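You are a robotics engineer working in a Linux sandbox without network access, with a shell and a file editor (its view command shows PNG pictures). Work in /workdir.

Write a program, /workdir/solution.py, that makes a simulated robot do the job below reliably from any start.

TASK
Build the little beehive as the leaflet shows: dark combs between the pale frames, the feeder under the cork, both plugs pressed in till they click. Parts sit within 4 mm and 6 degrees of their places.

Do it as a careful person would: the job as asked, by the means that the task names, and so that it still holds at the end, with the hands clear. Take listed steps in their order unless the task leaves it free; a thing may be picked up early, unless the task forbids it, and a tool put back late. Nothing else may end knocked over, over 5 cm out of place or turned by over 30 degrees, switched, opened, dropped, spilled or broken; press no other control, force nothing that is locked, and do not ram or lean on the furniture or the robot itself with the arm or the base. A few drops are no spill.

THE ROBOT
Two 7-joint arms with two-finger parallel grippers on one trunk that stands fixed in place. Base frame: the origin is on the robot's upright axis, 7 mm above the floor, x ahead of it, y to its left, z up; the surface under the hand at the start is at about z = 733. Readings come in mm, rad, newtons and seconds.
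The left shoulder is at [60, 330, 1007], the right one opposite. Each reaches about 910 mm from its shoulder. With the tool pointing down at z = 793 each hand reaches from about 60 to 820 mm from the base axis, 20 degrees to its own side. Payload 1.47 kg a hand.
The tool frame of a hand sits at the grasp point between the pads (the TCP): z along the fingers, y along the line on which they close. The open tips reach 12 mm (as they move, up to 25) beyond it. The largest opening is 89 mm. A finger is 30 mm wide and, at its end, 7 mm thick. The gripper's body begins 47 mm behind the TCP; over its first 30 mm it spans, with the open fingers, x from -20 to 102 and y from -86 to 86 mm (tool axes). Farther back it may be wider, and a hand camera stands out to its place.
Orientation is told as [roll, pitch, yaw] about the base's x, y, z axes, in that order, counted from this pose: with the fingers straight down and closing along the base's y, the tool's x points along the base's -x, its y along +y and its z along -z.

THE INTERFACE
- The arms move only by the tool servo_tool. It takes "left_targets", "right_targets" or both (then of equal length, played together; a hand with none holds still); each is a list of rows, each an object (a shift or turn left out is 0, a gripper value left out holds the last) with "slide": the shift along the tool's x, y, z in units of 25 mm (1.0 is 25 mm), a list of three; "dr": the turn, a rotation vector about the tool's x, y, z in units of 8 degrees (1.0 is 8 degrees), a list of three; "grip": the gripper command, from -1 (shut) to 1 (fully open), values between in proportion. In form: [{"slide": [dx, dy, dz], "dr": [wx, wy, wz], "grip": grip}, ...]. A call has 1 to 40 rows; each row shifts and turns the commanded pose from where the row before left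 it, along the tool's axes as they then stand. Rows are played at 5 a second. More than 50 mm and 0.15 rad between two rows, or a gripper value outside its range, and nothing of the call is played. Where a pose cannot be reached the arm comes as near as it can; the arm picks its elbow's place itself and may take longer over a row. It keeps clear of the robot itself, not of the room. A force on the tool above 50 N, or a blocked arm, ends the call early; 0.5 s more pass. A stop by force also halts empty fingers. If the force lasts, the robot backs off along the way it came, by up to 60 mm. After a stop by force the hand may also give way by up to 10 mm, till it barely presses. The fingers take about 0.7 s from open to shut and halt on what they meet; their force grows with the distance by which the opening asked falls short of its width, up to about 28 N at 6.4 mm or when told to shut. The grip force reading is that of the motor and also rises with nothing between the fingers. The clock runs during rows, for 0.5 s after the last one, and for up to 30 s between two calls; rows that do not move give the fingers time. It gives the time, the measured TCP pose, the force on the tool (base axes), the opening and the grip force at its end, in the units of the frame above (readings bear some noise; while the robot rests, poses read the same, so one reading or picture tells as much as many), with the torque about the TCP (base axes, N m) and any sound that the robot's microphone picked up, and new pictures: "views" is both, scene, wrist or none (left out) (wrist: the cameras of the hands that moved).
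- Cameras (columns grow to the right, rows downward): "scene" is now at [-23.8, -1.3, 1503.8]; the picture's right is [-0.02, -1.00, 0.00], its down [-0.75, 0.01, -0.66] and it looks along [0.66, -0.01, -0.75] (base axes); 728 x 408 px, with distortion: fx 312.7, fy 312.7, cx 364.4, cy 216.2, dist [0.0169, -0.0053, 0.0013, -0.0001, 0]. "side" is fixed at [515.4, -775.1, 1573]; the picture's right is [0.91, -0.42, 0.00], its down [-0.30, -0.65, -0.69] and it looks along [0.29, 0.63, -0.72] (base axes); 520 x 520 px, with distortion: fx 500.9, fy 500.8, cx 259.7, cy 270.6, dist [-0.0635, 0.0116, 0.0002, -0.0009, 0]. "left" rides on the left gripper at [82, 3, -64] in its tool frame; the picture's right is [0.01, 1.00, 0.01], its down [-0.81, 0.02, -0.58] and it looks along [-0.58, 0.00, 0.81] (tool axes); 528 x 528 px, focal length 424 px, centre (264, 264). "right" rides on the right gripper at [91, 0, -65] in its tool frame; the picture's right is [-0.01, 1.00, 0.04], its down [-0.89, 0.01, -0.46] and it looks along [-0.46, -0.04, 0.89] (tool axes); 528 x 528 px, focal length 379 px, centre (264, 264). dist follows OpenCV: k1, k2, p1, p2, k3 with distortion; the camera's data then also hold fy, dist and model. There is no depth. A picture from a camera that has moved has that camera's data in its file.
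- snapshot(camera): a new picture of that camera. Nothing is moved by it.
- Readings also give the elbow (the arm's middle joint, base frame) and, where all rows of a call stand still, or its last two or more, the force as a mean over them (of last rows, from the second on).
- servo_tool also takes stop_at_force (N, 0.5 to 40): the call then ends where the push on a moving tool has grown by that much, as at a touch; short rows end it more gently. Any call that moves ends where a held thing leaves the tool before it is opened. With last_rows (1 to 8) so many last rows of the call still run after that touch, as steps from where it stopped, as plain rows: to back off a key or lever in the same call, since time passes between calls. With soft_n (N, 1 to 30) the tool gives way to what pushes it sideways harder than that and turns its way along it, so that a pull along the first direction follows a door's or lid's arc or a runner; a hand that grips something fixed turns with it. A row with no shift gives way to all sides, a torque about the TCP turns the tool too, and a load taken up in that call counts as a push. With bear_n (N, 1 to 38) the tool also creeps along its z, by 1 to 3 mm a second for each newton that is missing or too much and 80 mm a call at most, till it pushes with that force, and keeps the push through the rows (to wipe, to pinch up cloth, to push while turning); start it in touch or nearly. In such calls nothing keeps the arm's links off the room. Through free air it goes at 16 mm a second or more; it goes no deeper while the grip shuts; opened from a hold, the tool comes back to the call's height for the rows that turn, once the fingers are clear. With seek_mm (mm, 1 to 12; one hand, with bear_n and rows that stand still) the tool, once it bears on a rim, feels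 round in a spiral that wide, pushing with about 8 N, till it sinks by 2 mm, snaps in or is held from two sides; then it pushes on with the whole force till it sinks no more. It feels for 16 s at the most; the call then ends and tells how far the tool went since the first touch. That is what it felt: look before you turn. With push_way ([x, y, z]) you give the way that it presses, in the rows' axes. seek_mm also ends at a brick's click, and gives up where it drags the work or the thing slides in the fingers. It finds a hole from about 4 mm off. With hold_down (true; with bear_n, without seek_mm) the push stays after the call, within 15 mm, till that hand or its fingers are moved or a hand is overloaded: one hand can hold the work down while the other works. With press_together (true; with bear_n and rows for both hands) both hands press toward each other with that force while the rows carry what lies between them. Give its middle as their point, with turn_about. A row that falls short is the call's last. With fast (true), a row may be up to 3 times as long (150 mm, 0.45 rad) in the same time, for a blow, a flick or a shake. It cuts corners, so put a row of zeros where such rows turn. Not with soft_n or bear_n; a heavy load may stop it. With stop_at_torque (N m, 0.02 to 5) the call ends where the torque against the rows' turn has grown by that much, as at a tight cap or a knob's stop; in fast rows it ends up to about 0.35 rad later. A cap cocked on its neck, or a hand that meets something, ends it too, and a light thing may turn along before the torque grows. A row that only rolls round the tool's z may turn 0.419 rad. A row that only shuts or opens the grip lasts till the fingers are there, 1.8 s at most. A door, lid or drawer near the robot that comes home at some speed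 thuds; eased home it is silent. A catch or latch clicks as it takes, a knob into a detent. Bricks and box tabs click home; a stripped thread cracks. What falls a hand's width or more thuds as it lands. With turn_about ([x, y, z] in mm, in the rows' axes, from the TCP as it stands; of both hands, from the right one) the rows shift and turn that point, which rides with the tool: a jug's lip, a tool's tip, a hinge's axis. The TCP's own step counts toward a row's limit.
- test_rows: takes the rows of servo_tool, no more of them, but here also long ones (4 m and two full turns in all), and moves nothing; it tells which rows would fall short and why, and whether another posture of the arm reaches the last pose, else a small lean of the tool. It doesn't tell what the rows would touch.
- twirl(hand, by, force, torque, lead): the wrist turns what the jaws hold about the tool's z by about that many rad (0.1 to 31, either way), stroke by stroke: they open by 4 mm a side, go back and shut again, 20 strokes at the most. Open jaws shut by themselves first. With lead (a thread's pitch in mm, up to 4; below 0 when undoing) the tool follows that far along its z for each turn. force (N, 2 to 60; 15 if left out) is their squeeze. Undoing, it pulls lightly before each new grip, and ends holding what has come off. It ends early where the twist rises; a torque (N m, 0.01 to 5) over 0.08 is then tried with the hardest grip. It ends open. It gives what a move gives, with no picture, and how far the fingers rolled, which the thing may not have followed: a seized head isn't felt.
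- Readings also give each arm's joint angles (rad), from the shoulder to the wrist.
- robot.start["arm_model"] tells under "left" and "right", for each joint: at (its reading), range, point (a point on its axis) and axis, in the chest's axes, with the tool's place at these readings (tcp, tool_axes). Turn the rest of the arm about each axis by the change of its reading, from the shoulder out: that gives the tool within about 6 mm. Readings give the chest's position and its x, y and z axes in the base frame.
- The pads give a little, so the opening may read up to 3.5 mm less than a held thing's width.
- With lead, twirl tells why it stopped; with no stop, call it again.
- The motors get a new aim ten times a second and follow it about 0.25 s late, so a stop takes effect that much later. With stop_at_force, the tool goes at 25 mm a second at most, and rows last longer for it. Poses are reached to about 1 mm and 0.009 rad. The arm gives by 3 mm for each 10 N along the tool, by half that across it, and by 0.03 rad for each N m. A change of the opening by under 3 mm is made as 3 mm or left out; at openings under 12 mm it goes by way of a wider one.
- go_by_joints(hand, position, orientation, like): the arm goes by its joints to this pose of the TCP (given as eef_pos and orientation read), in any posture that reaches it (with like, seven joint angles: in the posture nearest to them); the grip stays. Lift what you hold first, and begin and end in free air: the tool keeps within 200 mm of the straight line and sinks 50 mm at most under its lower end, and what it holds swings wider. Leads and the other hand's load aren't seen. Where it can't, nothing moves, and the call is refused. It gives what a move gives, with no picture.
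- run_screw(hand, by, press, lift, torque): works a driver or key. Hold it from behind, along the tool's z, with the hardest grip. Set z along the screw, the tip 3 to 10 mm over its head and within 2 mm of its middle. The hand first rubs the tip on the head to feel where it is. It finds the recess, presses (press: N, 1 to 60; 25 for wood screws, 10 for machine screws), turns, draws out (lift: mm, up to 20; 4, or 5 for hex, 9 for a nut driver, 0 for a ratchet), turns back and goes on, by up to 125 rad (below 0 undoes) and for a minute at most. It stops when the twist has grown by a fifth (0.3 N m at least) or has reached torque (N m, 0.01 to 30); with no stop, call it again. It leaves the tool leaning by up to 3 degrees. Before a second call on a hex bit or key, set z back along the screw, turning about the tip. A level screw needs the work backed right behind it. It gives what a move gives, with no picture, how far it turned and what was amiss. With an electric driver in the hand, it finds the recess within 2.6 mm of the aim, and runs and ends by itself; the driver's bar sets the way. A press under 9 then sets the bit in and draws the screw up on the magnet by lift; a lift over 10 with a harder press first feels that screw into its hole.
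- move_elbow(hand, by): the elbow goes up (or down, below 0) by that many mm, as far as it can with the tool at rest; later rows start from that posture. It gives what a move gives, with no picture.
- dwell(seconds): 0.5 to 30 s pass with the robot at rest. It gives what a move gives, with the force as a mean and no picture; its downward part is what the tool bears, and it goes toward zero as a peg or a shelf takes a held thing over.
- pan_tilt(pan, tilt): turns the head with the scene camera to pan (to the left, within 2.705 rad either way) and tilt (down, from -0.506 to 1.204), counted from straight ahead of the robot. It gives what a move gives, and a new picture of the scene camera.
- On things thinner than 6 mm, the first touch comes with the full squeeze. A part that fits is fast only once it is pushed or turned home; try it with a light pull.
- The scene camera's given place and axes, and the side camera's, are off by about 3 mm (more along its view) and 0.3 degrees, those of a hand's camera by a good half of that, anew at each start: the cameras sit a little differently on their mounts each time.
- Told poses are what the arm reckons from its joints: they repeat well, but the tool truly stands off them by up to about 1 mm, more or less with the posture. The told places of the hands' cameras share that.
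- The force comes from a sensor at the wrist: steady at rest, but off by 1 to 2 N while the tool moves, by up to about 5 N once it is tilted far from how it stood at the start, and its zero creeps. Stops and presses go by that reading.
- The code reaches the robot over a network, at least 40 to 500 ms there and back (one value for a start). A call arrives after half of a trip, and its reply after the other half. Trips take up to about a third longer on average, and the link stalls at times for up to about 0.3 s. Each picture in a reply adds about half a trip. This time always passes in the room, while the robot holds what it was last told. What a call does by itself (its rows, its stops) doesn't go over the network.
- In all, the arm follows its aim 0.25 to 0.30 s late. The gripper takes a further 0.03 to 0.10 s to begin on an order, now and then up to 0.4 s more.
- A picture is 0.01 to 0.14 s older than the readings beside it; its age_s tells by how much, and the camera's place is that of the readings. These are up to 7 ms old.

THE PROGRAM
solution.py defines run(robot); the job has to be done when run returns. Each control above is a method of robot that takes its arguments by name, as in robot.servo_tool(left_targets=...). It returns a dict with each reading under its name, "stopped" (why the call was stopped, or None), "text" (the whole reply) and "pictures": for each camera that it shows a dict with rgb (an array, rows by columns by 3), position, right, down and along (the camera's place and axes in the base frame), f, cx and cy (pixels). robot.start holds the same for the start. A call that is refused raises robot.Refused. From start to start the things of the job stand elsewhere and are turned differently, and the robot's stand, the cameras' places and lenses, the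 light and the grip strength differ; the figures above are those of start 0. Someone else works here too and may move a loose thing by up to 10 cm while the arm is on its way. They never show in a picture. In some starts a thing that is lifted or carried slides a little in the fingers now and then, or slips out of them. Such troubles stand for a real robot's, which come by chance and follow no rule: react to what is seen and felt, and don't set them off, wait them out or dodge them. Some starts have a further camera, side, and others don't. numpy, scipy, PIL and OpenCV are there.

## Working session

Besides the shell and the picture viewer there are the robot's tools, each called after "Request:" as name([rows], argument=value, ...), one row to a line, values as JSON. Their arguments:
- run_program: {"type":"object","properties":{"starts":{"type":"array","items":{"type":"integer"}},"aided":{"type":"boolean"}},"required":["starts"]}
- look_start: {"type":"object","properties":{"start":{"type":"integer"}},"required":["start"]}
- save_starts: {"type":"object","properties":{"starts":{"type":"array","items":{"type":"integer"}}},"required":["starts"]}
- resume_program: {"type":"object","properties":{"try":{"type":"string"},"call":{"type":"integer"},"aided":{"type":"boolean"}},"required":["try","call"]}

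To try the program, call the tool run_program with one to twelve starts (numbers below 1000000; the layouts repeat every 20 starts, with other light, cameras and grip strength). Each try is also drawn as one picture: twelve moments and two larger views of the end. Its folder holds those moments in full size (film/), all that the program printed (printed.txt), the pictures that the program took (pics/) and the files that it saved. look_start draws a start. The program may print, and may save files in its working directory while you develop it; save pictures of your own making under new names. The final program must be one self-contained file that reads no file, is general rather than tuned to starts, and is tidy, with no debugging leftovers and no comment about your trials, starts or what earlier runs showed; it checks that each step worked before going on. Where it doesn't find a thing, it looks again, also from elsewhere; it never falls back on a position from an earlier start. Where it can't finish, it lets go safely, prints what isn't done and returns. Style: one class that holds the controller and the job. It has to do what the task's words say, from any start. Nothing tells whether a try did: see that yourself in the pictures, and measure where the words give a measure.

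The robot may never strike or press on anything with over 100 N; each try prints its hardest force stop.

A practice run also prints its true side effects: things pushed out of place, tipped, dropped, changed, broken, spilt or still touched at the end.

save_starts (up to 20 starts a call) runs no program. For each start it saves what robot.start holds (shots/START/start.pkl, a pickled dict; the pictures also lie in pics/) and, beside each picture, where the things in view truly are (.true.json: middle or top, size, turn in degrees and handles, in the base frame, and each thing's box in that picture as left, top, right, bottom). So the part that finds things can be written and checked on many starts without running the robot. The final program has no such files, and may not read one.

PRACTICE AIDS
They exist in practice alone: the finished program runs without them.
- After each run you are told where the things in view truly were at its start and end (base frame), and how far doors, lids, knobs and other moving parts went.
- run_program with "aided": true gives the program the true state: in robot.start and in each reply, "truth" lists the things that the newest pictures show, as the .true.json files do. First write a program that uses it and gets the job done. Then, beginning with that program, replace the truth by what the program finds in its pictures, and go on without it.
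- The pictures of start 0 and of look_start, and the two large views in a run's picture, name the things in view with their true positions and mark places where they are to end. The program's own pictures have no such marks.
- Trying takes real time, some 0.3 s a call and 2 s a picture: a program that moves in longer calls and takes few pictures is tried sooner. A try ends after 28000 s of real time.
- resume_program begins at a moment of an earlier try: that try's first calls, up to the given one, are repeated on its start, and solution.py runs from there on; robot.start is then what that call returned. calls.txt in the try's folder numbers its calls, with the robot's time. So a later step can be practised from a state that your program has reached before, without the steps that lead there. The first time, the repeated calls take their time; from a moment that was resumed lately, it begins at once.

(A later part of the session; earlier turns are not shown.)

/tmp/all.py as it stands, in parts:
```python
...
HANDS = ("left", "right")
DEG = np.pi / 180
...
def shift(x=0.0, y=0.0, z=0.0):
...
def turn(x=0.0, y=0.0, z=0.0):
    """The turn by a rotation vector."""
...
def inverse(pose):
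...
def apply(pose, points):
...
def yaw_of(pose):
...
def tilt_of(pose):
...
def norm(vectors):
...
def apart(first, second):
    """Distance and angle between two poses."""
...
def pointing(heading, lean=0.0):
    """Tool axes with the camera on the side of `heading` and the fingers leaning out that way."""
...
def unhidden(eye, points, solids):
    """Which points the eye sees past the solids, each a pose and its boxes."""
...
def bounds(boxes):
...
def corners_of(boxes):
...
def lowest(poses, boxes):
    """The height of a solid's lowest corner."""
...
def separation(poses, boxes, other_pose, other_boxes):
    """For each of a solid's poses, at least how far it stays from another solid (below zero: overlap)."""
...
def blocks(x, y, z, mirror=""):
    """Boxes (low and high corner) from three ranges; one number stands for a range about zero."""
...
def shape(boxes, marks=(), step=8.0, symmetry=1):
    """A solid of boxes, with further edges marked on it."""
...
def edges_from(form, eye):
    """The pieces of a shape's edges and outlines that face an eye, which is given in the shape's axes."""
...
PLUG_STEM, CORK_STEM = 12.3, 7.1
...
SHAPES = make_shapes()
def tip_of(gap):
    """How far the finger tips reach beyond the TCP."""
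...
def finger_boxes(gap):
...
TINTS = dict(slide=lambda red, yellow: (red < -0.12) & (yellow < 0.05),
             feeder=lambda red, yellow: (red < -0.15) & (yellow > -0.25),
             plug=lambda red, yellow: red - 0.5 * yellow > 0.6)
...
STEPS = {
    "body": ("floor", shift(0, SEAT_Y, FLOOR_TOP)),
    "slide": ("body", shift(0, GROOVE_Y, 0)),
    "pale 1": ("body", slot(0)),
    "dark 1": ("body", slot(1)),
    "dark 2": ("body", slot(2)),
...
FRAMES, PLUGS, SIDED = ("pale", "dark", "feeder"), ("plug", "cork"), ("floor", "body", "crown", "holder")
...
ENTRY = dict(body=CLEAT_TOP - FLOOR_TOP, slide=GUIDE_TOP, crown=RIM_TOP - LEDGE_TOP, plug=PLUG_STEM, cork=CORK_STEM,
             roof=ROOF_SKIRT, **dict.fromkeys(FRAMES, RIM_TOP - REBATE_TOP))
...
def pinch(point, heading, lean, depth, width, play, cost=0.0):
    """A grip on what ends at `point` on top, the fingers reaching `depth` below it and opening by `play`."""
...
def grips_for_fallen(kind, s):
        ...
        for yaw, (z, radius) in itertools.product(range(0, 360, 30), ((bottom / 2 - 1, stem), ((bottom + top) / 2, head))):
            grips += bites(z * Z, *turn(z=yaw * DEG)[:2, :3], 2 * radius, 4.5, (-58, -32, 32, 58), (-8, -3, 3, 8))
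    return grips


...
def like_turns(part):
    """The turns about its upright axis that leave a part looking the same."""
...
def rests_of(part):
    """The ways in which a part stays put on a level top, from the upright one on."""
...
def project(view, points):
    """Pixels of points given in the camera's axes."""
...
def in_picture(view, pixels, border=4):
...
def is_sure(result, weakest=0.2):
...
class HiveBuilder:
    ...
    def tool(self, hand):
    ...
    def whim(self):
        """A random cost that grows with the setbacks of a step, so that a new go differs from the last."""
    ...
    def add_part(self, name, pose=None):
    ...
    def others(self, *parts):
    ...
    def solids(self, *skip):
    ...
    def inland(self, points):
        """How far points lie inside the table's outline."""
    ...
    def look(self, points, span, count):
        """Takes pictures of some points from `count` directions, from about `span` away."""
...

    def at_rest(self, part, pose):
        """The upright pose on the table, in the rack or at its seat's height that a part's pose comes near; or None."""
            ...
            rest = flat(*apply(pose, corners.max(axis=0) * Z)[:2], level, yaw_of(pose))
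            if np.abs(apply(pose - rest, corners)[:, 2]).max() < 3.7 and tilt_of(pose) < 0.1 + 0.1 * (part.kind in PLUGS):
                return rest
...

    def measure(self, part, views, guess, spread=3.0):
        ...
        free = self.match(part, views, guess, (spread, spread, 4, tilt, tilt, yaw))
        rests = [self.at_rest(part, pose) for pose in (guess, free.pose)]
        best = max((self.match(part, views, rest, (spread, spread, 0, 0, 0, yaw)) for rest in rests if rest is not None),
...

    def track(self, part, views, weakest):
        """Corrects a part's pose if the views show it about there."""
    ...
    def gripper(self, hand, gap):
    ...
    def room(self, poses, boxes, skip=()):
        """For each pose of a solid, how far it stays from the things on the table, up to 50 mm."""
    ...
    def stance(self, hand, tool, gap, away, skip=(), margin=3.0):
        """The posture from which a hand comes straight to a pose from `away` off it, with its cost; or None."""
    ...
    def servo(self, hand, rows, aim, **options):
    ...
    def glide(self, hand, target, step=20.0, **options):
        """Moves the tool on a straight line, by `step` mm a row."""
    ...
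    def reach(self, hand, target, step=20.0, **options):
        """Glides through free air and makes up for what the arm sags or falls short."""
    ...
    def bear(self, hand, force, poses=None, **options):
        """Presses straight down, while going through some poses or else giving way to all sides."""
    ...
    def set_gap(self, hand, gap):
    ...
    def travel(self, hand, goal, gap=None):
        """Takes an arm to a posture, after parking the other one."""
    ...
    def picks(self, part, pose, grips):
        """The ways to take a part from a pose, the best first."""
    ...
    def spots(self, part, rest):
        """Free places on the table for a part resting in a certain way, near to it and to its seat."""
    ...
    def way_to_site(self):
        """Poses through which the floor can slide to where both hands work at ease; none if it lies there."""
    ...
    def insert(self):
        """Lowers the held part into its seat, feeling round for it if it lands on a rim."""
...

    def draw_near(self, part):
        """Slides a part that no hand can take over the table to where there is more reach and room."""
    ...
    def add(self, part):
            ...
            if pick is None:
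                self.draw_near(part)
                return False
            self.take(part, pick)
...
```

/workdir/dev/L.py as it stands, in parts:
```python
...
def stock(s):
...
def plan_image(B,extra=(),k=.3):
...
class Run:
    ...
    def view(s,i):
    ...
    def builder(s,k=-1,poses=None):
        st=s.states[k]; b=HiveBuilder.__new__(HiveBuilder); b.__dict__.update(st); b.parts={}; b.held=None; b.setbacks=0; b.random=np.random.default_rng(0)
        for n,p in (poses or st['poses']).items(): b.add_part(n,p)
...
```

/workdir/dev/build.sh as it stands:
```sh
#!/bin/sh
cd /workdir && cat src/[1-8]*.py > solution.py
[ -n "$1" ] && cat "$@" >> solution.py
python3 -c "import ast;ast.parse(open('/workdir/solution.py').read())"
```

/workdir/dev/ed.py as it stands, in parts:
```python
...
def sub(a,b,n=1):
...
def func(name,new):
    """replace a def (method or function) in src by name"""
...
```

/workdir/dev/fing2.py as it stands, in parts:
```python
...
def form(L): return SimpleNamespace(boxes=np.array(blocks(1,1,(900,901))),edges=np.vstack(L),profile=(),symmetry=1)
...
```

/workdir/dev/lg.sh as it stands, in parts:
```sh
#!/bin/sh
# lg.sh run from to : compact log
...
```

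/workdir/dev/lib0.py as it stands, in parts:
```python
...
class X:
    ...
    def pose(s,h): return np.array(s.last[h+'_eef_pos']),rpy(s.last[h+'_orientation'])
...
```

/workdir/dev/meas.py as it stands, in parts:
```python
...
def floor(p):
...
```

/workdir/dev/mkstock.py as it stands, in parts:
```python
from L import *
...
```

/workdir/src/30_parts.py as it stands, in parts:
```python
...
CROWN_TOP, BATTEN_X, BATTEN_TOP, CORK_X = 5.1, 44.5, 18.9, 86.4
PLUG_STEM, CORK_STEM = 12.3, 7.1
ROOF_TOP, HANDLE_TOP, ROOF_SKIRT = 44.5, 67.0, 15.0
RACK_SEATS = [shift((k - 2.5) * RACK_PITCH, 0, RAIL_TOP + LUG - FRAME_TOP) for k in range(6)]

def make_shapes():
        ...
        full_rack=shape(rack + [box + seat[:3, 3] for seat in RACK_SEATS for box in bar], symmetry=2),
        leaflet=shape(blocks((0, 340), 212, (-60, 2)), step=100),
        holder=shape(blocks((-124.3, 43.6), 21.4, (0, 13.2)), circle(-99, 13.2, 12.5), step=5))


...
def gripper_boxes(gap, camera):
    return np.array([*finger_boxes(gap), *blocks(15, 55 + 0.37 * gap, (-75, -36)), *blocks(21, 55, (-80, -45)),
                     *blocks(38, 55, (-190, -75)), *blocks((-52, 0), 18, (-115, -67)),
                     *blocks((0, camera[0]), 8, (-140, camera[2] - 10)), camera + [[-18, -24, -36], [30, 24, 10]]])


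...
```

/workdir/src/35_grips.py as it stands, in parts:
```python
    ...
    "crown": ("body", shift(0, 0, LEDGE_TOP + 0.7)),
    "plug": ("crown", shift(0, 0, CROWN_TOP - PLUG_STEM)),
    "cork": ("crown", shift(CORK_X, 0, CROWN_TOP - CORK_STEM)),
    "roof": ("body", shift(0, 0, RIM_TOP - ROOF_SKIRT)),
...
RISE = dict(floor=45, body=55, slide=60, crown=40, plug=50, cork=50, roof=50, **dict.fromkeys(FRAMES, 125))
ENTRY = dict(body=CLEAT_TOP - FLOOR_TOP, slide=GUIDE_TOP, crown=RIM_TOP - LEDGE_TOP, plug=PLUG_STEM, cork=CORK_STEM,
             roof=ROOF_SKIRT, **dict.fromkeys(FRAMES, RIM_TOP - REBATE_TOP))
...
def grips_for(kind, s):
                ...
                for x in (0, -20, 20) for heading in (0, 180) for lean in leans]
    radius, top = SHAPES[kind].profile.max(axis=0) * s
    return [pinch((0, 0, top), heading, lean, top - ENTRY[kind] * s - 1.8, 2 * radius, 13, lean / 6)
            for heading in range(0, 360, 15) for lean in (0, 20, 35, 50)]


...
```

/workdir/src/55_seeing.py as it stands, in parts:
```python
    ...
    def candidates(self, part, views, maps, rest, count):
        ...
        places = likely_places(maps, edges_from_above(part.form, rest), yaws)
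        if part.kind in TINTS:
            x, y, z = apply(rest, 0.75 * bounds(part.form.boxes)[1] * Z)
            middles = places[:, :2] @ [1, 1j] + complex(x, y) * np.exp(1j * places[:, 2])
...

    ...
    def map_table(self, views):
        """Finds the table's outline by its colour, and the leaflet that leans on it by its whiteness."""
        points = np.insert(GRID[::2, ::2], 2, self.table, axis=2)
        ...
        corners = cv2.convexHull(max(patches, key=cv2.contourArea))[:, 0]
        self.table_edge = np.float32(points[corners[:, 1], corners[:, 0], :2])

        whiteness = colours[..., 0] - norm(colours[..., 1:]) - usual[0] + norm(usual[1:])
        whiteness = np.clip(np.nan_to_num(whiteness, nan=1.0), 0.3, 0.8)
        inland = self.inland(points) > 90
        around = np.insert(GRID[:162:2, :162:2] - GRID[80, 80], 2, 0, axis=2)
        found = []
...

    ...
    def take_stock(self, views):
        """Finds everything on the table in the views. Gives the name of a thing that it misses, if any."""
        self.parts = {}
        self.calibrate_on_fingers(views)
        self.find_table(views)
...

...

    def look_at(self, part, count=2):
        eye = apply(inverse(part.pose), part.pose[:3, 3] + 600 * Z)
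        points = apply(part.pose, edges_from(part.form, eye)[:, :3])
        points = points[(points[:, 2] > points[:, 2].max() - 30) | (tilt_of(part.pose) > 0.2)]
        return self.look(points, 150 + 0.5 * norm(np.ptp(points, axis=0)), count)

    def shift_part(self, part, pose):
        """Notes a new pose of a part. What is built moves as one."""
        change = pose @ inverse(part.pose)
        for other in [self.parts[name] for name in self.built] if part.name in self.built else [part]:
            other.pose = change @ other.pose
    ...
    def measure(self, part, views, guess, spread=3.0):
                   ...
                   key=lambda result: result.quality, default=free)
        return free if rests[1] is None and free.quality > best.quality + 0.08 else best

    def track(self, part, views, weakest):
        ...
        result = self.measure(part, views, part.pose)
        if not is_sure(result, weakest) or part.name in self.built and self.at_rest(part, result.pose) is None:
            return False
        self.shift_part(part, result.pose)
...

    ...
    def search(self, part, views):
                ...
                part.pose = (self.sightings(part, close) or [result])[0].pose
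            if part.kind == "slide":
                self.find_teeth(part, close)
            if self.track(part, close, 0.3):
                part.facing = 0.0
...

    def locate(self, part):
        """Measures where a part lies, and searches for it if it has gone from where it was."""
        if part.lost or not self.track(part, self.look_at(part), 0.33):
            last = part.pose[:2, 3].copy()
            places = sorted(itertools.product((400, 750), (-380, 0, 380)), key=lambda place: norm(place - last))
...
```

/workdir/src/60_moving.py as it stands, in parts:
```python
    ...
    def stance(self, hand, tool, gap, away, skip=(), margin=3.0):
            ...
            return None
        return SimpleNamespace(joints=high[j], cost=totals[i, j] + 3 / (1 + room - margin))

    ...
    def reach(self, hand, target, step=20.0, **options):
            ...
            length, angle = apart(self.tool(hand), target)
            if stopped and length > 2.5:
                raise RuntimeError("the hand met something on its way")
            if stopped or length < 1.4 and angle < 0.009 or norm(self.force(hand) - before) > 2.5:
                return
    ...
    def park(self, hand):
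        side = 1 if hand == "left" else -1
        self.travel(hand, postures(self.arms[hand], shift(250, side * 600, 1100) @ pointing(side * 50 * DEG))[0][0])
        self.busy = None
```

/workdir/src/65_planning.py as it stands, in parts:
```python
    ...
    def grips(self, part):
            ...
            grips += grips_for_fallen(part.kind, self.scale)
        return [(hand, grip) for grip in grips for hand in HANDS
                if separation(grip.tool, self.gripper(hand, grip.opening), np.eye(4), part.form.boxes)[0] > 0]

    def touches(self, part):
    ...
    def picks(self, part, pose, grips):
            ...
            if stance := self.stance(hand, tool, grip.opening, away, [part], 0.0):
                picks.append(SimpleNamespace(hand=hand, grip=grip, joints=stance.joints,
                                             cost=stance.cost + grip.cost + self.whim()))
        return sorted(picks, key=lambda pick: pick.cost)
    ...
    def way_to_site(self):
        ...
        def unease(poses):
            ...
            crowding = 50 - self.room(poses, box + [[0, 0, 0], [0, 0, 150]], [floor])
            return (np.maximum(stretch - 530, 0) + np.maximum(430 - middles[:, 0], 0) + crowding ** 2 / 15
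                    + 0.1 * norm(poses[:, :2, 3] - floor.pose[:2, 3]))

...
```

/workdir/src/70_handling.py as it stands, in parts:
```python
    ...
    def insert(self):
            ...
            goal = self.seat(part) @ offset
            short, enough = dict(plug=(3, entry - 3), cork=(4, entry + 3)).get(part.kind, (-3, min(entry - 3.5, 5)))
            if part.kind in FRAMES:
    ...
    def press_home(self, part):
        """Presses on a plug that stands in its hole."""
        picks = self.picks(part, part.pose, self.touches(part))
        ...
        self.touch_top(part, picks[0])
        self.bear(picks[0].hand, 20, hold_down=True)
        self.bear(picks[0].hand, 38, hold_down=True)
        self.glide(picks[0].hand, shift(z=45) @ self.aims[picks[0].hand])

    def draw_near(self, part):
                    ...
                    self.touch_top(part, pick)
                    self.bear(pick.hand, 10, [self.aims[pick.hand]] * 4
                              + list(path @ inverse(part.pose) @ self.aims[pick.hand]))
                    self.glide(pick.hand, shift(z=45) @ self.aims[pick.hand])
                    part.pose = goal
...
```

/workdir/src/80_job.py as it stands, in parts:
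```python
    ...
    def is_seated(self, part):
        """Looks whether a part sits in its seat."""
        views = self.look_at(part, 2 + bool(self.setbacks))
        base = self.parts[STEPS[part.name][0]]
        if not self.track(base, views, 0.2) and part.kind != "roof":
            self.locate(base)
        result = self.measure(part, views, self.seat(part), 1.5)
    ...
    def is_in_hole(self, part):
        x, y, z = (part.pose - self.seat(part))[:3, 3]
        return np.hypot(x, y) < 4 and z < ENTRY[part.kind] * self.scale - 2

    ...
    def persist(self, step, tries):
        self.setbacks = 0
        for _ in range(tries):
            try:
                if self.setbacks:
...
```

```bash
cd /workdir && for s in 60 61 62 63 64 66 67 69 70 71 73 74; do f=runs/026_start$s/log.txt; echo -n "$s: "; for p in crown plug cork roof; do echo -n "$p "; grep -B3 "SEAT $p" $f | grep -E " m[0-9]+ $p" | head -1 | sed -E 's/.* d \[[^ ]+ [^ ]+ ([^ ]+) .*err [^ ]+ [^ ]+ ([^ ]+) .*/\1 (\2) /' | tr -d '\n'; done; grep -E "bear(20|22|38)" $f | sed -E "s/.*bear([0-9]+).* at \[[^ ]+ [^ ]+ ([^ ]+)\] F \[[^ ]+ [^ ]+ ([^ ]+)\](.*snap)?.*/\1:\2\/\3\4/; s/ g .*snap/*/" | tr '\n' ' '; echo; done
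```

```text
60: crown 0.6 (0.3) plug 2 (0.6) cork 3.1 (1.5) roof 0 (-0.5) 22:891.7/21.6* 20:900.6/19.6 38:900.4/38.9 22:891.5/22* 20:900.3/20.5 38:899.8/36.6 
61: crown 0.6 (0.6) plug 2 (0.6) cork 2.9 (0.5) roof 0 (-0.4) 22:904.9/22.8* 20:914.3/20.4 38:914.1/38.1 22:904.9/17.4* 20:914/20.2 38:913.8/37.3 
62: crown -0.1 (-0.5) plug 1.6 (1.0) cork 1.9 (0.2) roof -0.2 (-0.7) 22:902.6/21.3 20:911.4/21.2 38:910.3/37.6* 22:902/20* 20:909.8/20.1 38:909.3/36.8 
63: crown 0.9 (0.0) plug 1.6 (-0.4) cork 2.7 (0.6) roof 0.8 (-0.3) 22:900.6/21.3 20:911.3/18.4 38:910.2/38.1* 22:904.1/21.5 20:913.4/19.5 38:909.5/37.5* 
64: crown 1.1 (0.6) plug 2.5 (0.7) cork 3.3 (1.4) roof 0.7 (-0.4) 22:897/21.7* 20:907.3/19.3 38:907.1/38.3 22:897.4/18.8* 20:906.7/19.1 38:906.3/38.7 20:906.7/19.9 38:906.3/37.7 20:906.8/18.9 38:906.4/37.6 20:906.9/19.4 38:906.6/37.5 
66: crown 0.5 (-0.3) plug 2 (0.8) cork 2.7 (0.5) roof 0.3 (-0.9) 22:903.7/23.3* 20:913.7/19.8 38:913.6/37.6 22:906.4/20.9 20:913.7/20.1* 38:913.5/37.1 
67: crown 0.1 (-0.7) plug 1.7 (0.7) cork 2.9 (0.8) roof 0.2 (-0.5) 22:903.2/21.7 20:912.5/19 38:911.3/37.1* 22:901.9/22.3* 20:911.5/20.1 38:911/38.6 
69: crown 1.6 (0.7) plug 1.8 (0.5) cork 2.9 (0.5) roof 1.3 (0.7) 22:907.2/20.7* 20:914.5/18.9 38:914.3/37.3 22:905/21.6* 20:914.3/20.1 38:913.6/39.4 
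70: crown 0.6 (-0.5) plug 2.1 (0.8) cork 2.8 (0.4) roof 1 (0.1) 22:906.6/19.3* 20:917.6/19.8 38:917.4/38.7 22:910.6/22.7 20:917.2/19.8 38:916.7/38.7 
71: crown -0.1 (-0.2) plug 2 (0.6) cork 2.8 (0.3) roof 22:907.1/20.9 20:916/19.5 38:914.7/37.8* 22:904.8/21.2* 20:914.7/19.6 38:914.5/37.3 
73: crown 0.3 (0.5) plug 1.3 (1.0) cork 2.5 (1.2) roof -0.4 (-0.6) 22:904.4/22* 20:911.7/19.4 38:911.5/37.6 22:901.7/21.6* 20:911.6/19.7 38:911.4/37.2 
74: crown 0.1 (-0.1) plug 1.9 (0.2) cork 2.2 (0.5) roof 0.2 (-0.4) 22:901.7/22.1* 20:911.5/20.1 38:911.3/38.3 22:904/21.2 20:913.7/19.7 38:910.9/36.3* 
```

```bash
cd /workdir && grep -B1 -h "SETBACK.*slipped" runs/026*/log.txt | cut -c1-170;  sh dev/lg.sh 026_start70 400 446 "crown|\. g|\[0 0 0\] at|UNSURE" | cut -c1-135 | tail -22
```

```text
72    . sr [31.5 0 -45.1] at [864 -261.5 895] F [0 -0.3 -0.3] g 0.0 the held thing left the tool off [-0.6 0.1 -1.5 0.2]
72 SETBACK the body slipped out of the fingers
--
218    . sr [-195.7 -351.9 -21.1] at [574.1 -155.5 981.5] F [-0.4 0.3 0] g 0.0 the held thing left the tool off [131.9 -249.3 -22.3 6.6]
218 SETBACK the dark 1 slipped out of the fingers
--
408    . sl [0 0 -50] at [591.3 284.1 834.2] F [0.3 0.3 -0.9] g 0.0 the held thing left the tool off [0.1 -0.2 0 0.2]
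408 SETBACK the plug slipped out of the fingers
--
347    . sr [0 0 -40] at [664.8 -52.3 806] F [0.4 -0.2 0.5] g 0.0 the held thing left the tool off [0 -0.8 0.4 0.2]
347 SETBACK the crown slipped out of the fingers
405 m289 plug v140+0 q 0.57 w 0.61 n 69 d [-0.5 -2.1 0 0 0 0] err -0.3 -1.8 -1.6 tilt 0.0/0
407 m290 plug held v141+0 q 0.60 w 0.65 n 44 d [-0.1 0 0 -0.1 0 0] err 0.1 -1.9 -1.6 tilt 0.2/0
408 . sl [0 0 -50] at [591.3 284.1 834.2] F [0.3 0.3 -0.9] g 0.0 the held thing left the tool off [0.1 -0.2 0 0.2]
408 SETBACK the plug slipped out of the fingers
416 SETBACK the arm was stopped on its way
417 SETBACK the arm was stopped on its way
429 m291 plug v145+5 q 0.60 w 0.48 n 315 d [-1.1 0.7 2.3 -0.7 -0.2 0] err 0.9 0.7 0.7 tilt 0.7/0
429 m292 plug v145+5 q 0.52 w 0.52 n 257 d [-1.1 0.6 0 0 0 0] err 0.9 0.6 -1.6 tilt 0.0/0
429 m293 plug v145+5 q 0.52 w 0.52 n 257 d [0 -0.2 0 0 0 0] err 0.9 0.6 -1.6 tilt 0.0/0
429 m294 plug v145+5 q 0.36 w 0.31 n 216 d [0.8 0.6 -1.7 2.6 5.6 1.4] err 16.5 -3.6 -5.3 tilt 62.9/0
429 m301 plug v145+5 q 0.38 w 0.23 n 330 d [1.8 7.7 -10.6 6.1 -6.2 0] err -0.2 -0.3 8.4 tilt 8.7/0
429 m308 plug v145+5 q 0.47 w 0.25 n 414 d [-1.3 0.5 -7.3 1.3 -1.6 0] err 0.7 0.5 11.8 tilt 178.0/0
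437 m309 plug v151+3 q 0.66 w 0.56 n 365 d [-1.3 0.4 2.4 0.4 0.4 0] err 0.7 0.4 0.8 tilt 0.6/0
437 m310 plug v151+3 q 0.41 w 0.37 n 307 d [-2 0.5 0 0 0 0] err -0.0 0.5 -1.6 tilt 0.0/0
437 m311 plug v151+3 q 0.41 w 0.36 n 307 d [-0.7 0.2 0 0 0 0] err -0.0 0.5 -1.6 tilt 0.0/0
437 m329 plug v151+3 q 0.66 w 0.56 n 365 d [0.7 -0.1 2.4 0.4 0.5 0] err 0.7 0.4 0.8 tilt 0.6/0
437 m330 plug v151+3 q 0.41 w 0.36 n 307 d [0 0 0 0 0 0] err 0.0 0.5 -1.6 tilt 0.0/0
437 m331 plug v151+3 q 0.40 w 0.35 n 307 d [-0.7 0.2 0 0 0 0] err 0.1 0.5 -1.6 tilt 0.0/0
441 TAKE plug left cost 1.1 lean 0 width 20.8 t 769.6
444 . sl [0 0 10] at [590 284.7 824.1] F [0.5 0.3 -1.3] g 34.0 {'hardest press of base, trunk or arm so far': '46 N', 'stops so far': 2
445 m335 plug v157+0 q 0.61 w 0.58 n 78 d [-0.9 0.6 0 0 0 0] err -0.8 1.1 -1.6 tilt 0.0/0
446 . sl [0 0 40] stop6 at [590.3 284.8 784.4] F [0.6 0.3 -0.9] g 34.0 {'hardest press of base, trunk or arm so far': '46 N', 'stops so
```

```bash
cd /workdir/dev && cat > e1.py <<'E'
from ed import *
# wall
sub('''        leaflet=shape(blocks((0, 340), 212, (-60, 2)), step=100),
''','''        leaflet=shape(blocks((0, 340), 212, (-60, 2)), step=100),
        wall=shape(blocks((WALL_GAP, 400), 1500, (-700, 1200)), step=1000),
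''')
sub('''RACK_SEATS = [''','''WALL_GAP = 55.0
RACK_SEATS = [''')
sub('''"""Finds the table's outline by its colour, and the leaflet that leans on it by its whiteness."""''',
    '''"""Finds the table's outline by its colour, the wall along its left edge, and the white leaflet."""''')
sub('''corners[:, 0], :2])

''','''corners[:, 0], :2])
        rack = self.parts["rack"].pose
        leftward = rack @ turn(z=np.pi * (rack[1, 0] < 0))
        self.add_part("wall", leftward @ shift(np.max((self.table_edge - rack[:2, 3]) @ leftward[:2, 0])))

''')
sub('shift(250, side * 600, 1100) @ pointing(side * 50 * DEG)','shift(215, side * 520, 1130) @ pointing(side * 10 * DEG)')
sub('blocks((-52, 0), 18, (-115, -67))','blocks((-60, 0), 18, (-115, -67))')
sub('''        return SimpleNamespace(joints=high[j], cost=totals[i, j] + 3 / (1 + room - margin))''',
'''        palm = self.room(tool[None], self.gripper(hand, gap)[len(finger_boxes(gap)):], skip)[0]
        return SimpleNamespace(joints=high[j], cost=totals[i, j] + 3 / (1 + room - margin) + 8 / (4 + palm - margin))''')
# blocked picks
sub('''        self.setbacks = 0
        self.random''','''        self.setbacks = 0
        self.balked = []
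        self.random''')
sub('''                picks.append(SimpleNamespace(hand=hand, grip=grip, joints=stance.joints,
                                             cost=stance.cost + grip.cost + self.whim()))''',
'''                balks = sum(np.all(np.less(apart(tool, other), (3.5, 0.3))) for other in self.balked)
                picks.append(SimpleNamespace(hand=hand, grip=grip, joints=stance.joints,
                                             cost=stance.cost + grip.cost + 3 * balks + self.whim()))''')
sub('''            if stopped and length > 2.5:
''','''            if stopped and length > 2.5:
                self.balked.append(target)
''')
# plugs
sub('''PLUG_STEM, CORK_STEM = 12.3, 7.1''','''PLUG_STEM, CORK_STEM, PLUG_DEPTH, CORK_DEPTH = 12.3, 7.1, 10.8, 4.9''')
sub('CROWN_TOP - PLUG_STEM','CROWN_TOP - PLUG_DEPTH'); sub('CROWN_TOP - CORK_STEM','CROWN_TOP - CORK_DEPTH')
sub('plug=PLUG_STEM, cork=CORK_STEM','plug=PLUG_DEPTH, cork=CORK_DEPTH')
sub('''    radius, top = SHAPES[kind].profile.max(axis=0) * s
    return [pinch((0, 0, top), heading, lean, top - ENTRY[kind] * s - 1.8,''','''    (radius, neck), (_, top) = SHAPES[kind].profile[[4, -1]] * s
    return [pinch((0, 0, top), heading, lean, top - neck - 1.8,''')
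sub('dict(plug=(3, entry - 3), cork=(4, entry + 3))','dict(plug=(1.5, entry - 3), cork=(1.8, entry + 3))')
sub('''        self.bear(picks[0].hand, 20, hold_down=True)
        self.bear(picks[0].hand, 38, hold_down=True)
        self.glide(picks[0].hand, shift(z=45) @ self.aims[picks[0].hand])''',
'''        for force in (20, 30, 38):
            self.bear(picks[0].hand, force, hold_down=True)
            if self.clicked:
                break
        self.glide(picks[0].hand, shift(z=65) @ self.aims[picks[0].hand])''')
sub('"""Presses on a plug that stands in its hole."""','"""Presses ever harder on a plug that stands in its hole, till it has clicked."""')
sub('''z < ENTRY[part.kind] * self.scale - 2''','''z < ENTRY[part.kind] * self.scale - 1''')
sub('''        return free if rests[1] is None and free.quality > best.quality + 0.08 else best''',
'''        loose = rests[1] is None or part.kind in PLUGS
        return free if loose and free.quality > best.quality + 0.08 else best''')
# slide
sub('''            if part.kind == "slide":
                goals =''','''            if part.kind == "slide":
                enough = entry / 2
                goals =''')
# looks
func('look_at','''
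    def look_at(self, part, count=2):
        """Takes pictures of a part's top, or of its foot if the top is covered."""
        eye = part.pose[:3, 3] + 600 * Z
        points = apply(part.pose, edges_from(part.form, apply(inverse(part.pose), eye))[:, :3])
        points = points[(points[:, 2] > points[:, 2].max() - 30) | (tilt_of(part.pose) > 0.2)]
        if part.kind == "body" and unhidden(eye, points, self.solids(part)).mean() < 0.1:
            return self.look(apply(part.pose, corners_of(part.form.boxes) * [1.02, 1.02, 0.1]), 450, 3)
        return self.look(points, 150 + 0.5 * norm(np.ptp(points, axis=0)), count)
''')
sub('''        views = self.look_at(part, 2 + bool(self.setbacks))
        base = self.parts[STEPS[part.name][0]]
        if not self.track(base, views, 0.2) and part.kind != "roof":''','''        base = self.parts[STEPS[part.name][0]]
        views = self.look_at(base if part.kind == "roof" else part, 3)
        if not self.track(base, views, 0.2) and part.kind != "roof":''')
sub('''        if not is_sure(result, weakest) or part.name in self.built and self.at_rest(part, result.pose) is None:
            return False''','''        if not is_sure(result, weakest) or result.pieces < 60:
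            return False
        if part.name in self.built and self.at_rest(part, result.pose) is None:
            return False''')
sub('''        if part.lost or not self.track(part, self.look_at(part), 0.33):
''','''        views = [] if part.lost else self.look_at(part, 2 + bool(self.setbacks))
        if views and self.track(part, views, 0.33):
            for other in self.others(part):
                if other.name in STEPS and other.name not in self.built and apart(other.pose, part.pose)[0] < 70:
                    self.track(other, views, 0.33)
        else:
''')
E
python3 e1.py && python3 mkstock.py 48 51 55 56 57 && cat t2.py
```

```text
48 None [ 347. -281.] -90 13 | 51 None [ 444. -301.] -91 13 | 55 None [ 386. -294.] -90 12 | 56 None [ 371. -286.] -89 13 | 57 None [ 465. -291.] -93 12 | from L import *
for s in sys.argv[1:]:
    R=Run(s); out=[]
    for k,st in enumerate(R.states[:-1]):
        name=[n for n in STEPS if n not in st['built']][0]
        if k and st['built']==R.states[k-1]['built']: continue
        b=R.builder(k); p=b.parts[name]; t=time.time(); pick,spot=b.plan(p)
        if not pick: out.append(name+':NONE'); continue
        h=pick.hand; b.reading=dict(b.reading); b.reading[h+'_joint angles']=pick.joints; b.aims={h:forward(b.arms[h],pick.joints)[0][0]}
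        put=b.put(p,h,pick.grip,b.seat(p) if spot is None else spot,pick.joints)
        b.held=SimpleNamespace(part=p,hand=h,grip=pick.grip,width=pick.grip.width,pose=inverse(pick.grip.tool)@turn(z=-put.yaw)); t1=time.time()
        P=b.low_path(put.joints)
        out.append(f"{name[:2]}{'*'*(spot is not None)}:"+(f"{len(P)}/{max(x[2,3] for x in P)-max(P[0][2,3],P[-1][2,3]):.0f}/{abs(follow(b.arms[h],pick.joints,P)[-1]-put.joints).max():.1f}" if P else 'NOPATH')+f"({t1-t:.0f},{time.time()-t1:.0f}s)")
    print(s,*out,flush=True)
```

```bash
cd /workdir/dev && cat > e2.py <<'E'
from ed import *
sub('def at_rest(self, part, pose):','def at_rest(self, part, pose, within=3.7):')
sub('[:, 2]).max() < 3.7 and','[:, 2]).max() < within and')
sub('''        rests = [self.at_rest(part, pose) for pose in (guess, free.pose)]''','''        rests = [self.at_rest(part, pose, 9) for pose in (guess, free.pose)]''')
sub('loose = rests[1] is None or part.kind in PLUGS','loose = part.kind in PLUGS or self.at_rest(part, free.pose) is None')
sub('(-58, -32, 32, 58), (-8, -3, 3, 8))','(-58, -32, 0, 32, 58), (-8, -3, 3, 8))')
func('plan','''
    def clears_table(self, part, rest, hand, grip):
        """Whether a part resting in a certain way can be held with a grip."""
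        tools = rest @ np.array([turn(z=yaw) for yaw in like_turns(part)]) @ grip.tool
        return lowest(tools, self.gripper(hand, grip.width)).max() > -2

    def plan(self, part):
        """How to take a part, and where to set it down for a new grip if it can't go straight to its seat."""
        grips, seat = self.grips(part), self.seat(part)
        picks = self.picks(part, part.pose, grips)
        direct = [(pick.cost + pick.grip.cost + put.cost, (pick, None))
                  for pick in [pick for pick in picks if pick.grip.final][:30]
                  if (put := self.put(part, pick.hand, pick.grip, seat, pick.joints))]
        cost, choice = min(direct, key=lambda item: item[0], default=(np.inf, (None, None)))
        if not picks or cost < picks[0].cost + 5:
            return choice
        finals = sorted(((put.cost + 2 * grip.cost, hand, grip) for hand, grip in grips
                         if grip.final and grip.cost < 2 and (put := self.put(part, hand, grip, seat))),
                        key=lambda item: item[0])[:6]
        upright, *lying = rests_of(part)
        for rest in [upright] + lying:
            if rest is not upright:
                finals = [(0, *way) for way in grips if cost == np.inf
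                          and self.clears_table(part, rest, *way) and self.clears_table(part, upright, *way)]
            able = [pick for pick in picks if finals and self.clears_table(part, rest, pick.hand, pick.grip)]
            for pick, spot in itertools.product(able[:8], self.spots(part, rest)):
                put = pick.cost + 5 < cost and self.put(part, pick.hand, pick.grip, spot, pick.joints)
                if put and pick.cost + put.cost + 5 < cost:
                    onward = [again.cost + last for last, *way in finals for again in self.picks(part, spot, [way])]
                    total = pick.cost + put.cost + min(onward, default=np.inf) + 4
                    if total < cost:
                        cost, choice = total, (pick, spot)
        return choice
''')
sub('''    def draw_near(self, part):''','''    def swivel(self, part):
        """Turns a part that no hand can take as it lies, by closing the fingers on it askew, if there is a way."""
        box, ways = bounds(part.form.boxes)[None], []
        for (hand, grip), angle in itertools.product(self.grips(part), np.radians([-45, -30, 30, 45])):
            pads = shift(*apply(part.pose @ grip.tool, [0, 0, tip_of(grip.width) - 8]))
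            path = pads @ np.array([turn(z=angle * k / 6) for k in range(1, 7)]) @ inverse(pads) @ part.pose
            if (separation(path[-1] @ grip.tool, self.gripper(hand, 89), part.pose, part.form.boxes)[0] > 1.5
                    and self.room(path, box, [part]).min() > 6):
                wide = SimpleNamespace(**dict(vars(grip), opening=89, cost=grip.cost - 3 * abs(angle)))
                ways += [(pick, path[-1]) for pick in self.picks(part, path[-1], [(hand, wide)])]
        if ways:
            pick, pose = min(ways, key=lambda way: way[0].cost)
            tool = pose @ pick.grip.tool
            self.travel(pick.hand, pick.joints, 89)
            self.reach(pick.hand, tool, 4, stop_at_force=6)
            gaps = np.linspace(89, pick.grip.width, 20)
            self.servo(pick.hand, [dict(grip=gap / 44.5 - 1) for gap in gaps], tool)
            part.pose = pose
            self.set_gap(pick.hand, pick.grip.width + 25)
            self.glide(pick.hand, shift(z=50) @ tool)
        return bool(ways)

    def draw_near(self, part):''')
sub('''                self.draw_near(part)
''','''                if part.kind in PLUGS or not self.swivel(part):
                    self.draw_near(part)
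''')
E
python3 e2.py; cat > w7.py <<'E'
from L import *
class Stop(Exception): pass
def fake(b,p):
    b.travel=b.reach=b.servo=b.set_gap=b.glide=b.touch_top=b.bear=lambda *a,**k:None
    b.aims={h:np.eye(4) for h in HANDS}
for s in map(int,sys.argv[1:]):
    b=stock(s); st=b.way_to_site()
    if st: b.parts['floor'].pose=st[-1]
    for n in list(STEPS)[:-1]: b.parts[n].pose=b.seat(b.parts[n]); b.built.append(n)
    p=b.parts['roof']; fake(b,p); out=[]
    for _ in range(5):
        t=time.time(); pick,spot=b.plan(p); at=f'({p.pose[0,3]:.0f},{p.pose[1,3]:.0f},{yaw_of(p.pose)/DEG:.0f})'
        if pick: out.append(at+f' pick {pick.hand} {pick.cost:.1f} {spot is None}'); break
        out.append(at+(' swivel' if b.swivel(p) else ' draw'+str(b.draw_near(p) or ''))+f' {time.time()-t:.0f}s')
    print(s,*out,flush=True)
E
python3 w7.py 8 11 15 16 17
```

```text
8 (820,271,67) swivel 1s (819,272,22) pick left 0.6 True
11 (868,218,76) swivel 1s (866,220,46) pick left 2.9 True
15 (928,287,102) swivel 1s (925,286,147) pick left 2.8 True
16 (898,208,67) draw 1s (887,169,67) draw 1s (877,130,67) draw 1s (857,96,67) draw 1s (837,61,67) swivel 1s
17 (886,393,111) swivel 1s (884,392,156) pick left 1.3 True
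```

```bash
cd /workdir/dev && cat > w8.py <<'E'
from L import *
ims=[]
for s in (8,11,15,16):
    b=stock(s); st=b.way_to_site()
    if st: b.parts['floor'].pose=st[-1]
    for n in list(STEPS)[:-1]: b.parts[n].pose=b.seat(b.parts[n]); b.built.append(n)
    ims.append(plan_image(b,k=.4)); p=b.parts['roof']
    print(s,b.room(p.pose@np.array([turn(z=a*DEG) for a in range(-45,46,15)]),bounds(p.form.boxes)[None],[p]))
mont(ims,2,'../v/a.png')
E
python3 w8.py
```

```text
8 [16.88 12.06 17.47 32.74 50.   50.   41.85]
11 [-0.84 19.61 44.84 50.   37.62 14.89  1.36]
15 [50.   50.   37.04 27.89 45.45 50.   45.59]
16 [-6.09  0.02 16.01 40.79 50.   34.67  7.67]
```

View /workdir/v/a.png

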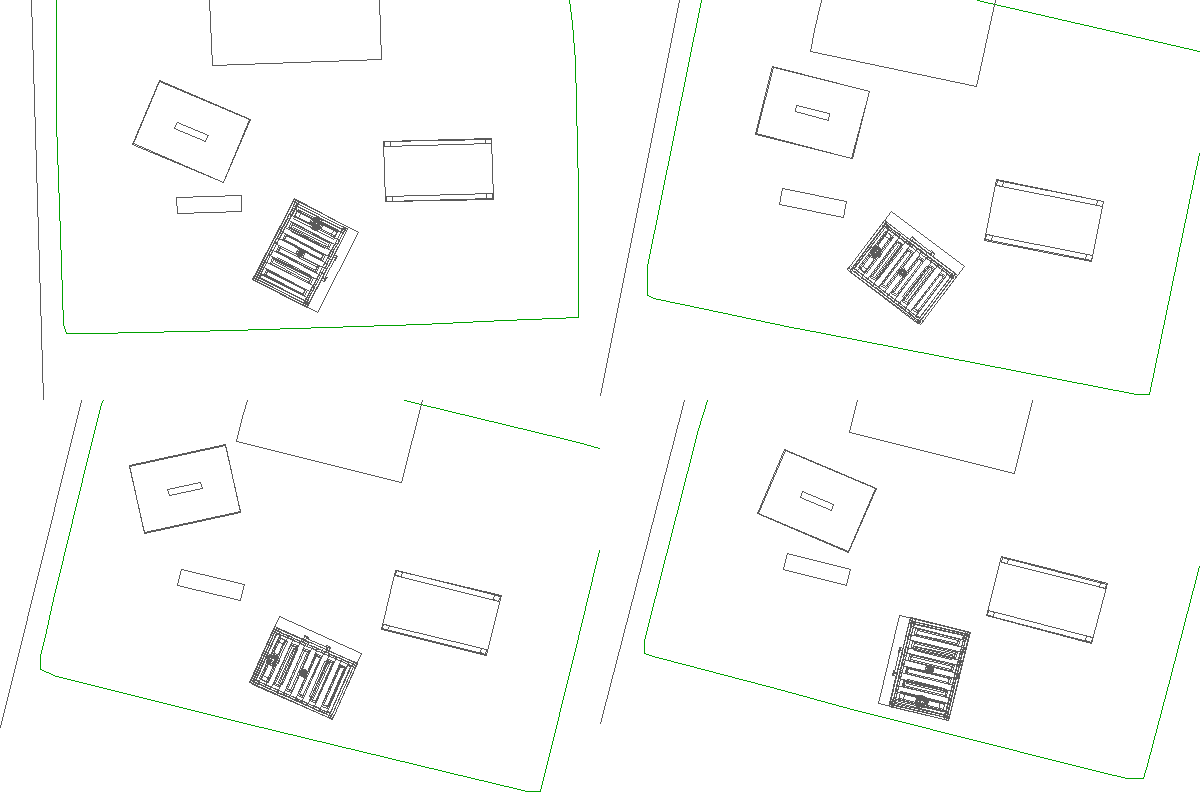

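```bash
cd /workdir/dev && cat > e3.py <<'E'
from ed import *
func('swivel','''
    def swivel(self, part):
        """Turns a part that no hand can take as it lies, by closing the fingers on it askew, if there is a way."""
        box, ways = bounds(part.form.boxes)[None], []
        for (hand, grip), angle, push in itertools.product(self.grips(part), (-45, -30, 30, 45), (0, -16, 16)):
            tool = part.pose @ grip.tool
            pads = shift(*apply(tool, [0, 0, tip_of(grip.width) - 8]))
            tool = pads @ turn(z=angle * DEG) @ inverse(pads) @ tool
            path = np.array([shift(*share * push * tool[:3, 1]) @ pads @ turn(z=share * angle * DEG)
                             for share in np.linspace(0.2, 1, 5)]) @ inverse(pads) @ part.pose
            askew = SimpleNamespace(tool=inverse(part.pose) @ tool, width=grip.width, opening=89, final=True,
                                    cost=grip.cost + abs(push) / 8 - abs(angle) / 20)
            if self.fits(part, hand, askew, 1.5) and self.room(path, box, [part]).min() > 6:
                ways += [(pick, push, path[-1]) for pick in self.picks(part, part.pose, [(hand, askew)])
                         if self.picks(part, path[-1], [(hand, grip)])]
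        if not ways:
            return False
        pick, push, pose = min(ways, key=lambda way: way[0].cost)
        tool = part.pose @ pick.grip.tool
        self.travel(pick.hand, pick.joints, 89)
        self.reach(pick.hand, tool, 4, stop_at_force=6)
        self.servo(pick.hand, [dict(grip=gap / 44.5 - 1, slide=[0, push / 25 / 16, 0])
                               for gap in np.linspace(75, pick.grip.width, 16)], tool @ shift(y=push))
        part.pose = pose
        self.set_gap(pick.hand, pick.grip.width + 25)
        self.glide(pick.hand, shift(z=50) @ self.aims[pick.hand])
        return True
''')
sub('''        return [(hand, grip) for grip in grips for hand in HANDS
                if separation(grip.tool, self.gripper(hand, grip.opening), np.eye(4), part.form.boxes)[0] > 0]
''','''        return [(hand, grip) for grip in grips for hand in HANDS if self.fits(part, hand, grip)]

    def fits(self, part, hand, grip, margin=0.0):
        return separation(grip.tool, self.gripper(hand, grip.opening), np.eye(4), part.form.boxes)[0] > margin
''')
sub('''                    self.bear(pick.hand, 10, [self.aims[pick.hand]] * 4
                              + list(path @ inverse(part.pose) @ self.aims[pick.hand]))
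                    self.glide(pick.hand, shift(z=45)''','''                    self.bear(pick.hand, 18, [self.aims[pick.hand]] * 8
                              + list(path @ inverse(part.pose) @ self.aims[pick.hand]))
                    self.glide(pick.hand, shift(z=55)''')
sub('''            return (np.maximum(stretch - 530, 0) + np.maximum(430 - middles[:, 0], 0) + crowding ** 2 / 15
                    + 0.1 * norm(poses[:, :2, 3] - floor.pose[:2, 3]))''','''            brink = np.maximum(430 - middles[:, 0], 0) + 0.8 * np.maximum(210 - self.inland(middles), 0)
            return (np.maximum(stretch - 530, 0) + brink + crowding ** 2 / 15
                    + 0.1 * norm(poses[:, :2, 3] - floor.pose[:2, 3]))''')
E
python3 e3.py; (python3 w7.py 8 11 15 16 17 & python3 c3.py 12 34 40 46 14 41; wait)
```

```text
8 (820,271,67) swivel 3s (819,272,22) pick left 0.6 True
11 (868,218,76) swivel 2s (858,234,31) pick left 1.1 True
15 (928,287,102) swivel 2s (925,286,147) pick left 2.8 True
16 (898,208,67) swivel 2s (913,184,22) pick left 3.1 False
17 (886,393,111) swivel 2s (884,392,156) pick left 1.3 TrueTraceback (most recent call last):
  File "/workdir/dev/c3.py", line 14, in <module>
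    pick,spot=B.plan(p)
              ~~~~~~^^^
  File "/tmp/all.py", line 1480, in plan
    picks = self.picks(part, part.pose, grips)
  File "/tmp/all.py", line 1437, in picks
    balks = sum(np.all(np.less(apart(tool, other), (3.5, 0.3))) for other in self.balked)
                                                                             ^^^^^^^^^^^
AttributeError: 'HiveBuilder' object has no attribute 'balked'
```

```bash
cd /workdir/dev && sed -i 's/b.setbacks=0;/b.setbacks=0; b.balked=[];/' L.py && sed -i 's/0.8 \* np.maximum(210/0.5 * np.maximum(210/' ../src/65_planning.py && (python3 c3.py 12 34 14 & python3 c3.py 40 46 41; wait)
```

```text
40 plug t90 z10 0s n4 #0 q0.59 w0.51 e1 t91 plan 26s l w21 c1.8 [610. 180.] t69
12 plug t90 z10 0s n9 #0 q0.58 w0.53 e1 t91 plan 29s l w22 c1.7 [490. 225.] t69
46 plug t69 z9 0s n34 #0 q0.56 w0.53 e2 t85 plan 19s l w21 c1.7 [430. 450.] t69
41 slide t71 z13 0s n6 #0 q0.55 w0.44 e1 t70 plan 1s NONE 4 at [473. 155.]
34 plug t69 z10 0s n13 #0 q0.72 w0.64 e1 t71 plan 20s l w13 c3.2 [640. 270.] t69
14 slide t90 z3 0s n4 #0 q0.62 w0.45 e1 t88 plan 0s NONE 0 at [662. 248.]
```

```bash
cd /workdir/dev && cat > e4.py <<'E'
from ed import *
sub('''        if part.kind in TINTS:
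            x, y, z = apply''','''        if self.table_edge is not None:
            feet = np.insert(places[:, :2], 2, self.table, axis=1)
            shown = np.mean([in_picture(view, project(view, apply(inverse(view.pose), feet))) for view in views], axis=0)
            places = places[(shown > 0.45) & (self.inland(feet) > 0)]
        if part.kind in TINTS and len(places):
            x, y, z = apply''')
sub('''        self.parts = {}
        self.calibrate_on''','''        self.parts, self.table_edge = {}, None
        self.calibrate_on''')
E
python3 e4.py; rm /tmp/sight26.pkl /tmp/sight46.pkl; (python3 c3.py 26 & python3 c3.py 46; wait); cd ..; sh dev/build.sh dev/trace.py
```

```text
46 plug t69 z9 2s n0
26 plug t69 z10 3s n4 #0 q0.50 w0.41 e0 t75 plan 22s l w21 c1.6 [460. 315.] t69
```

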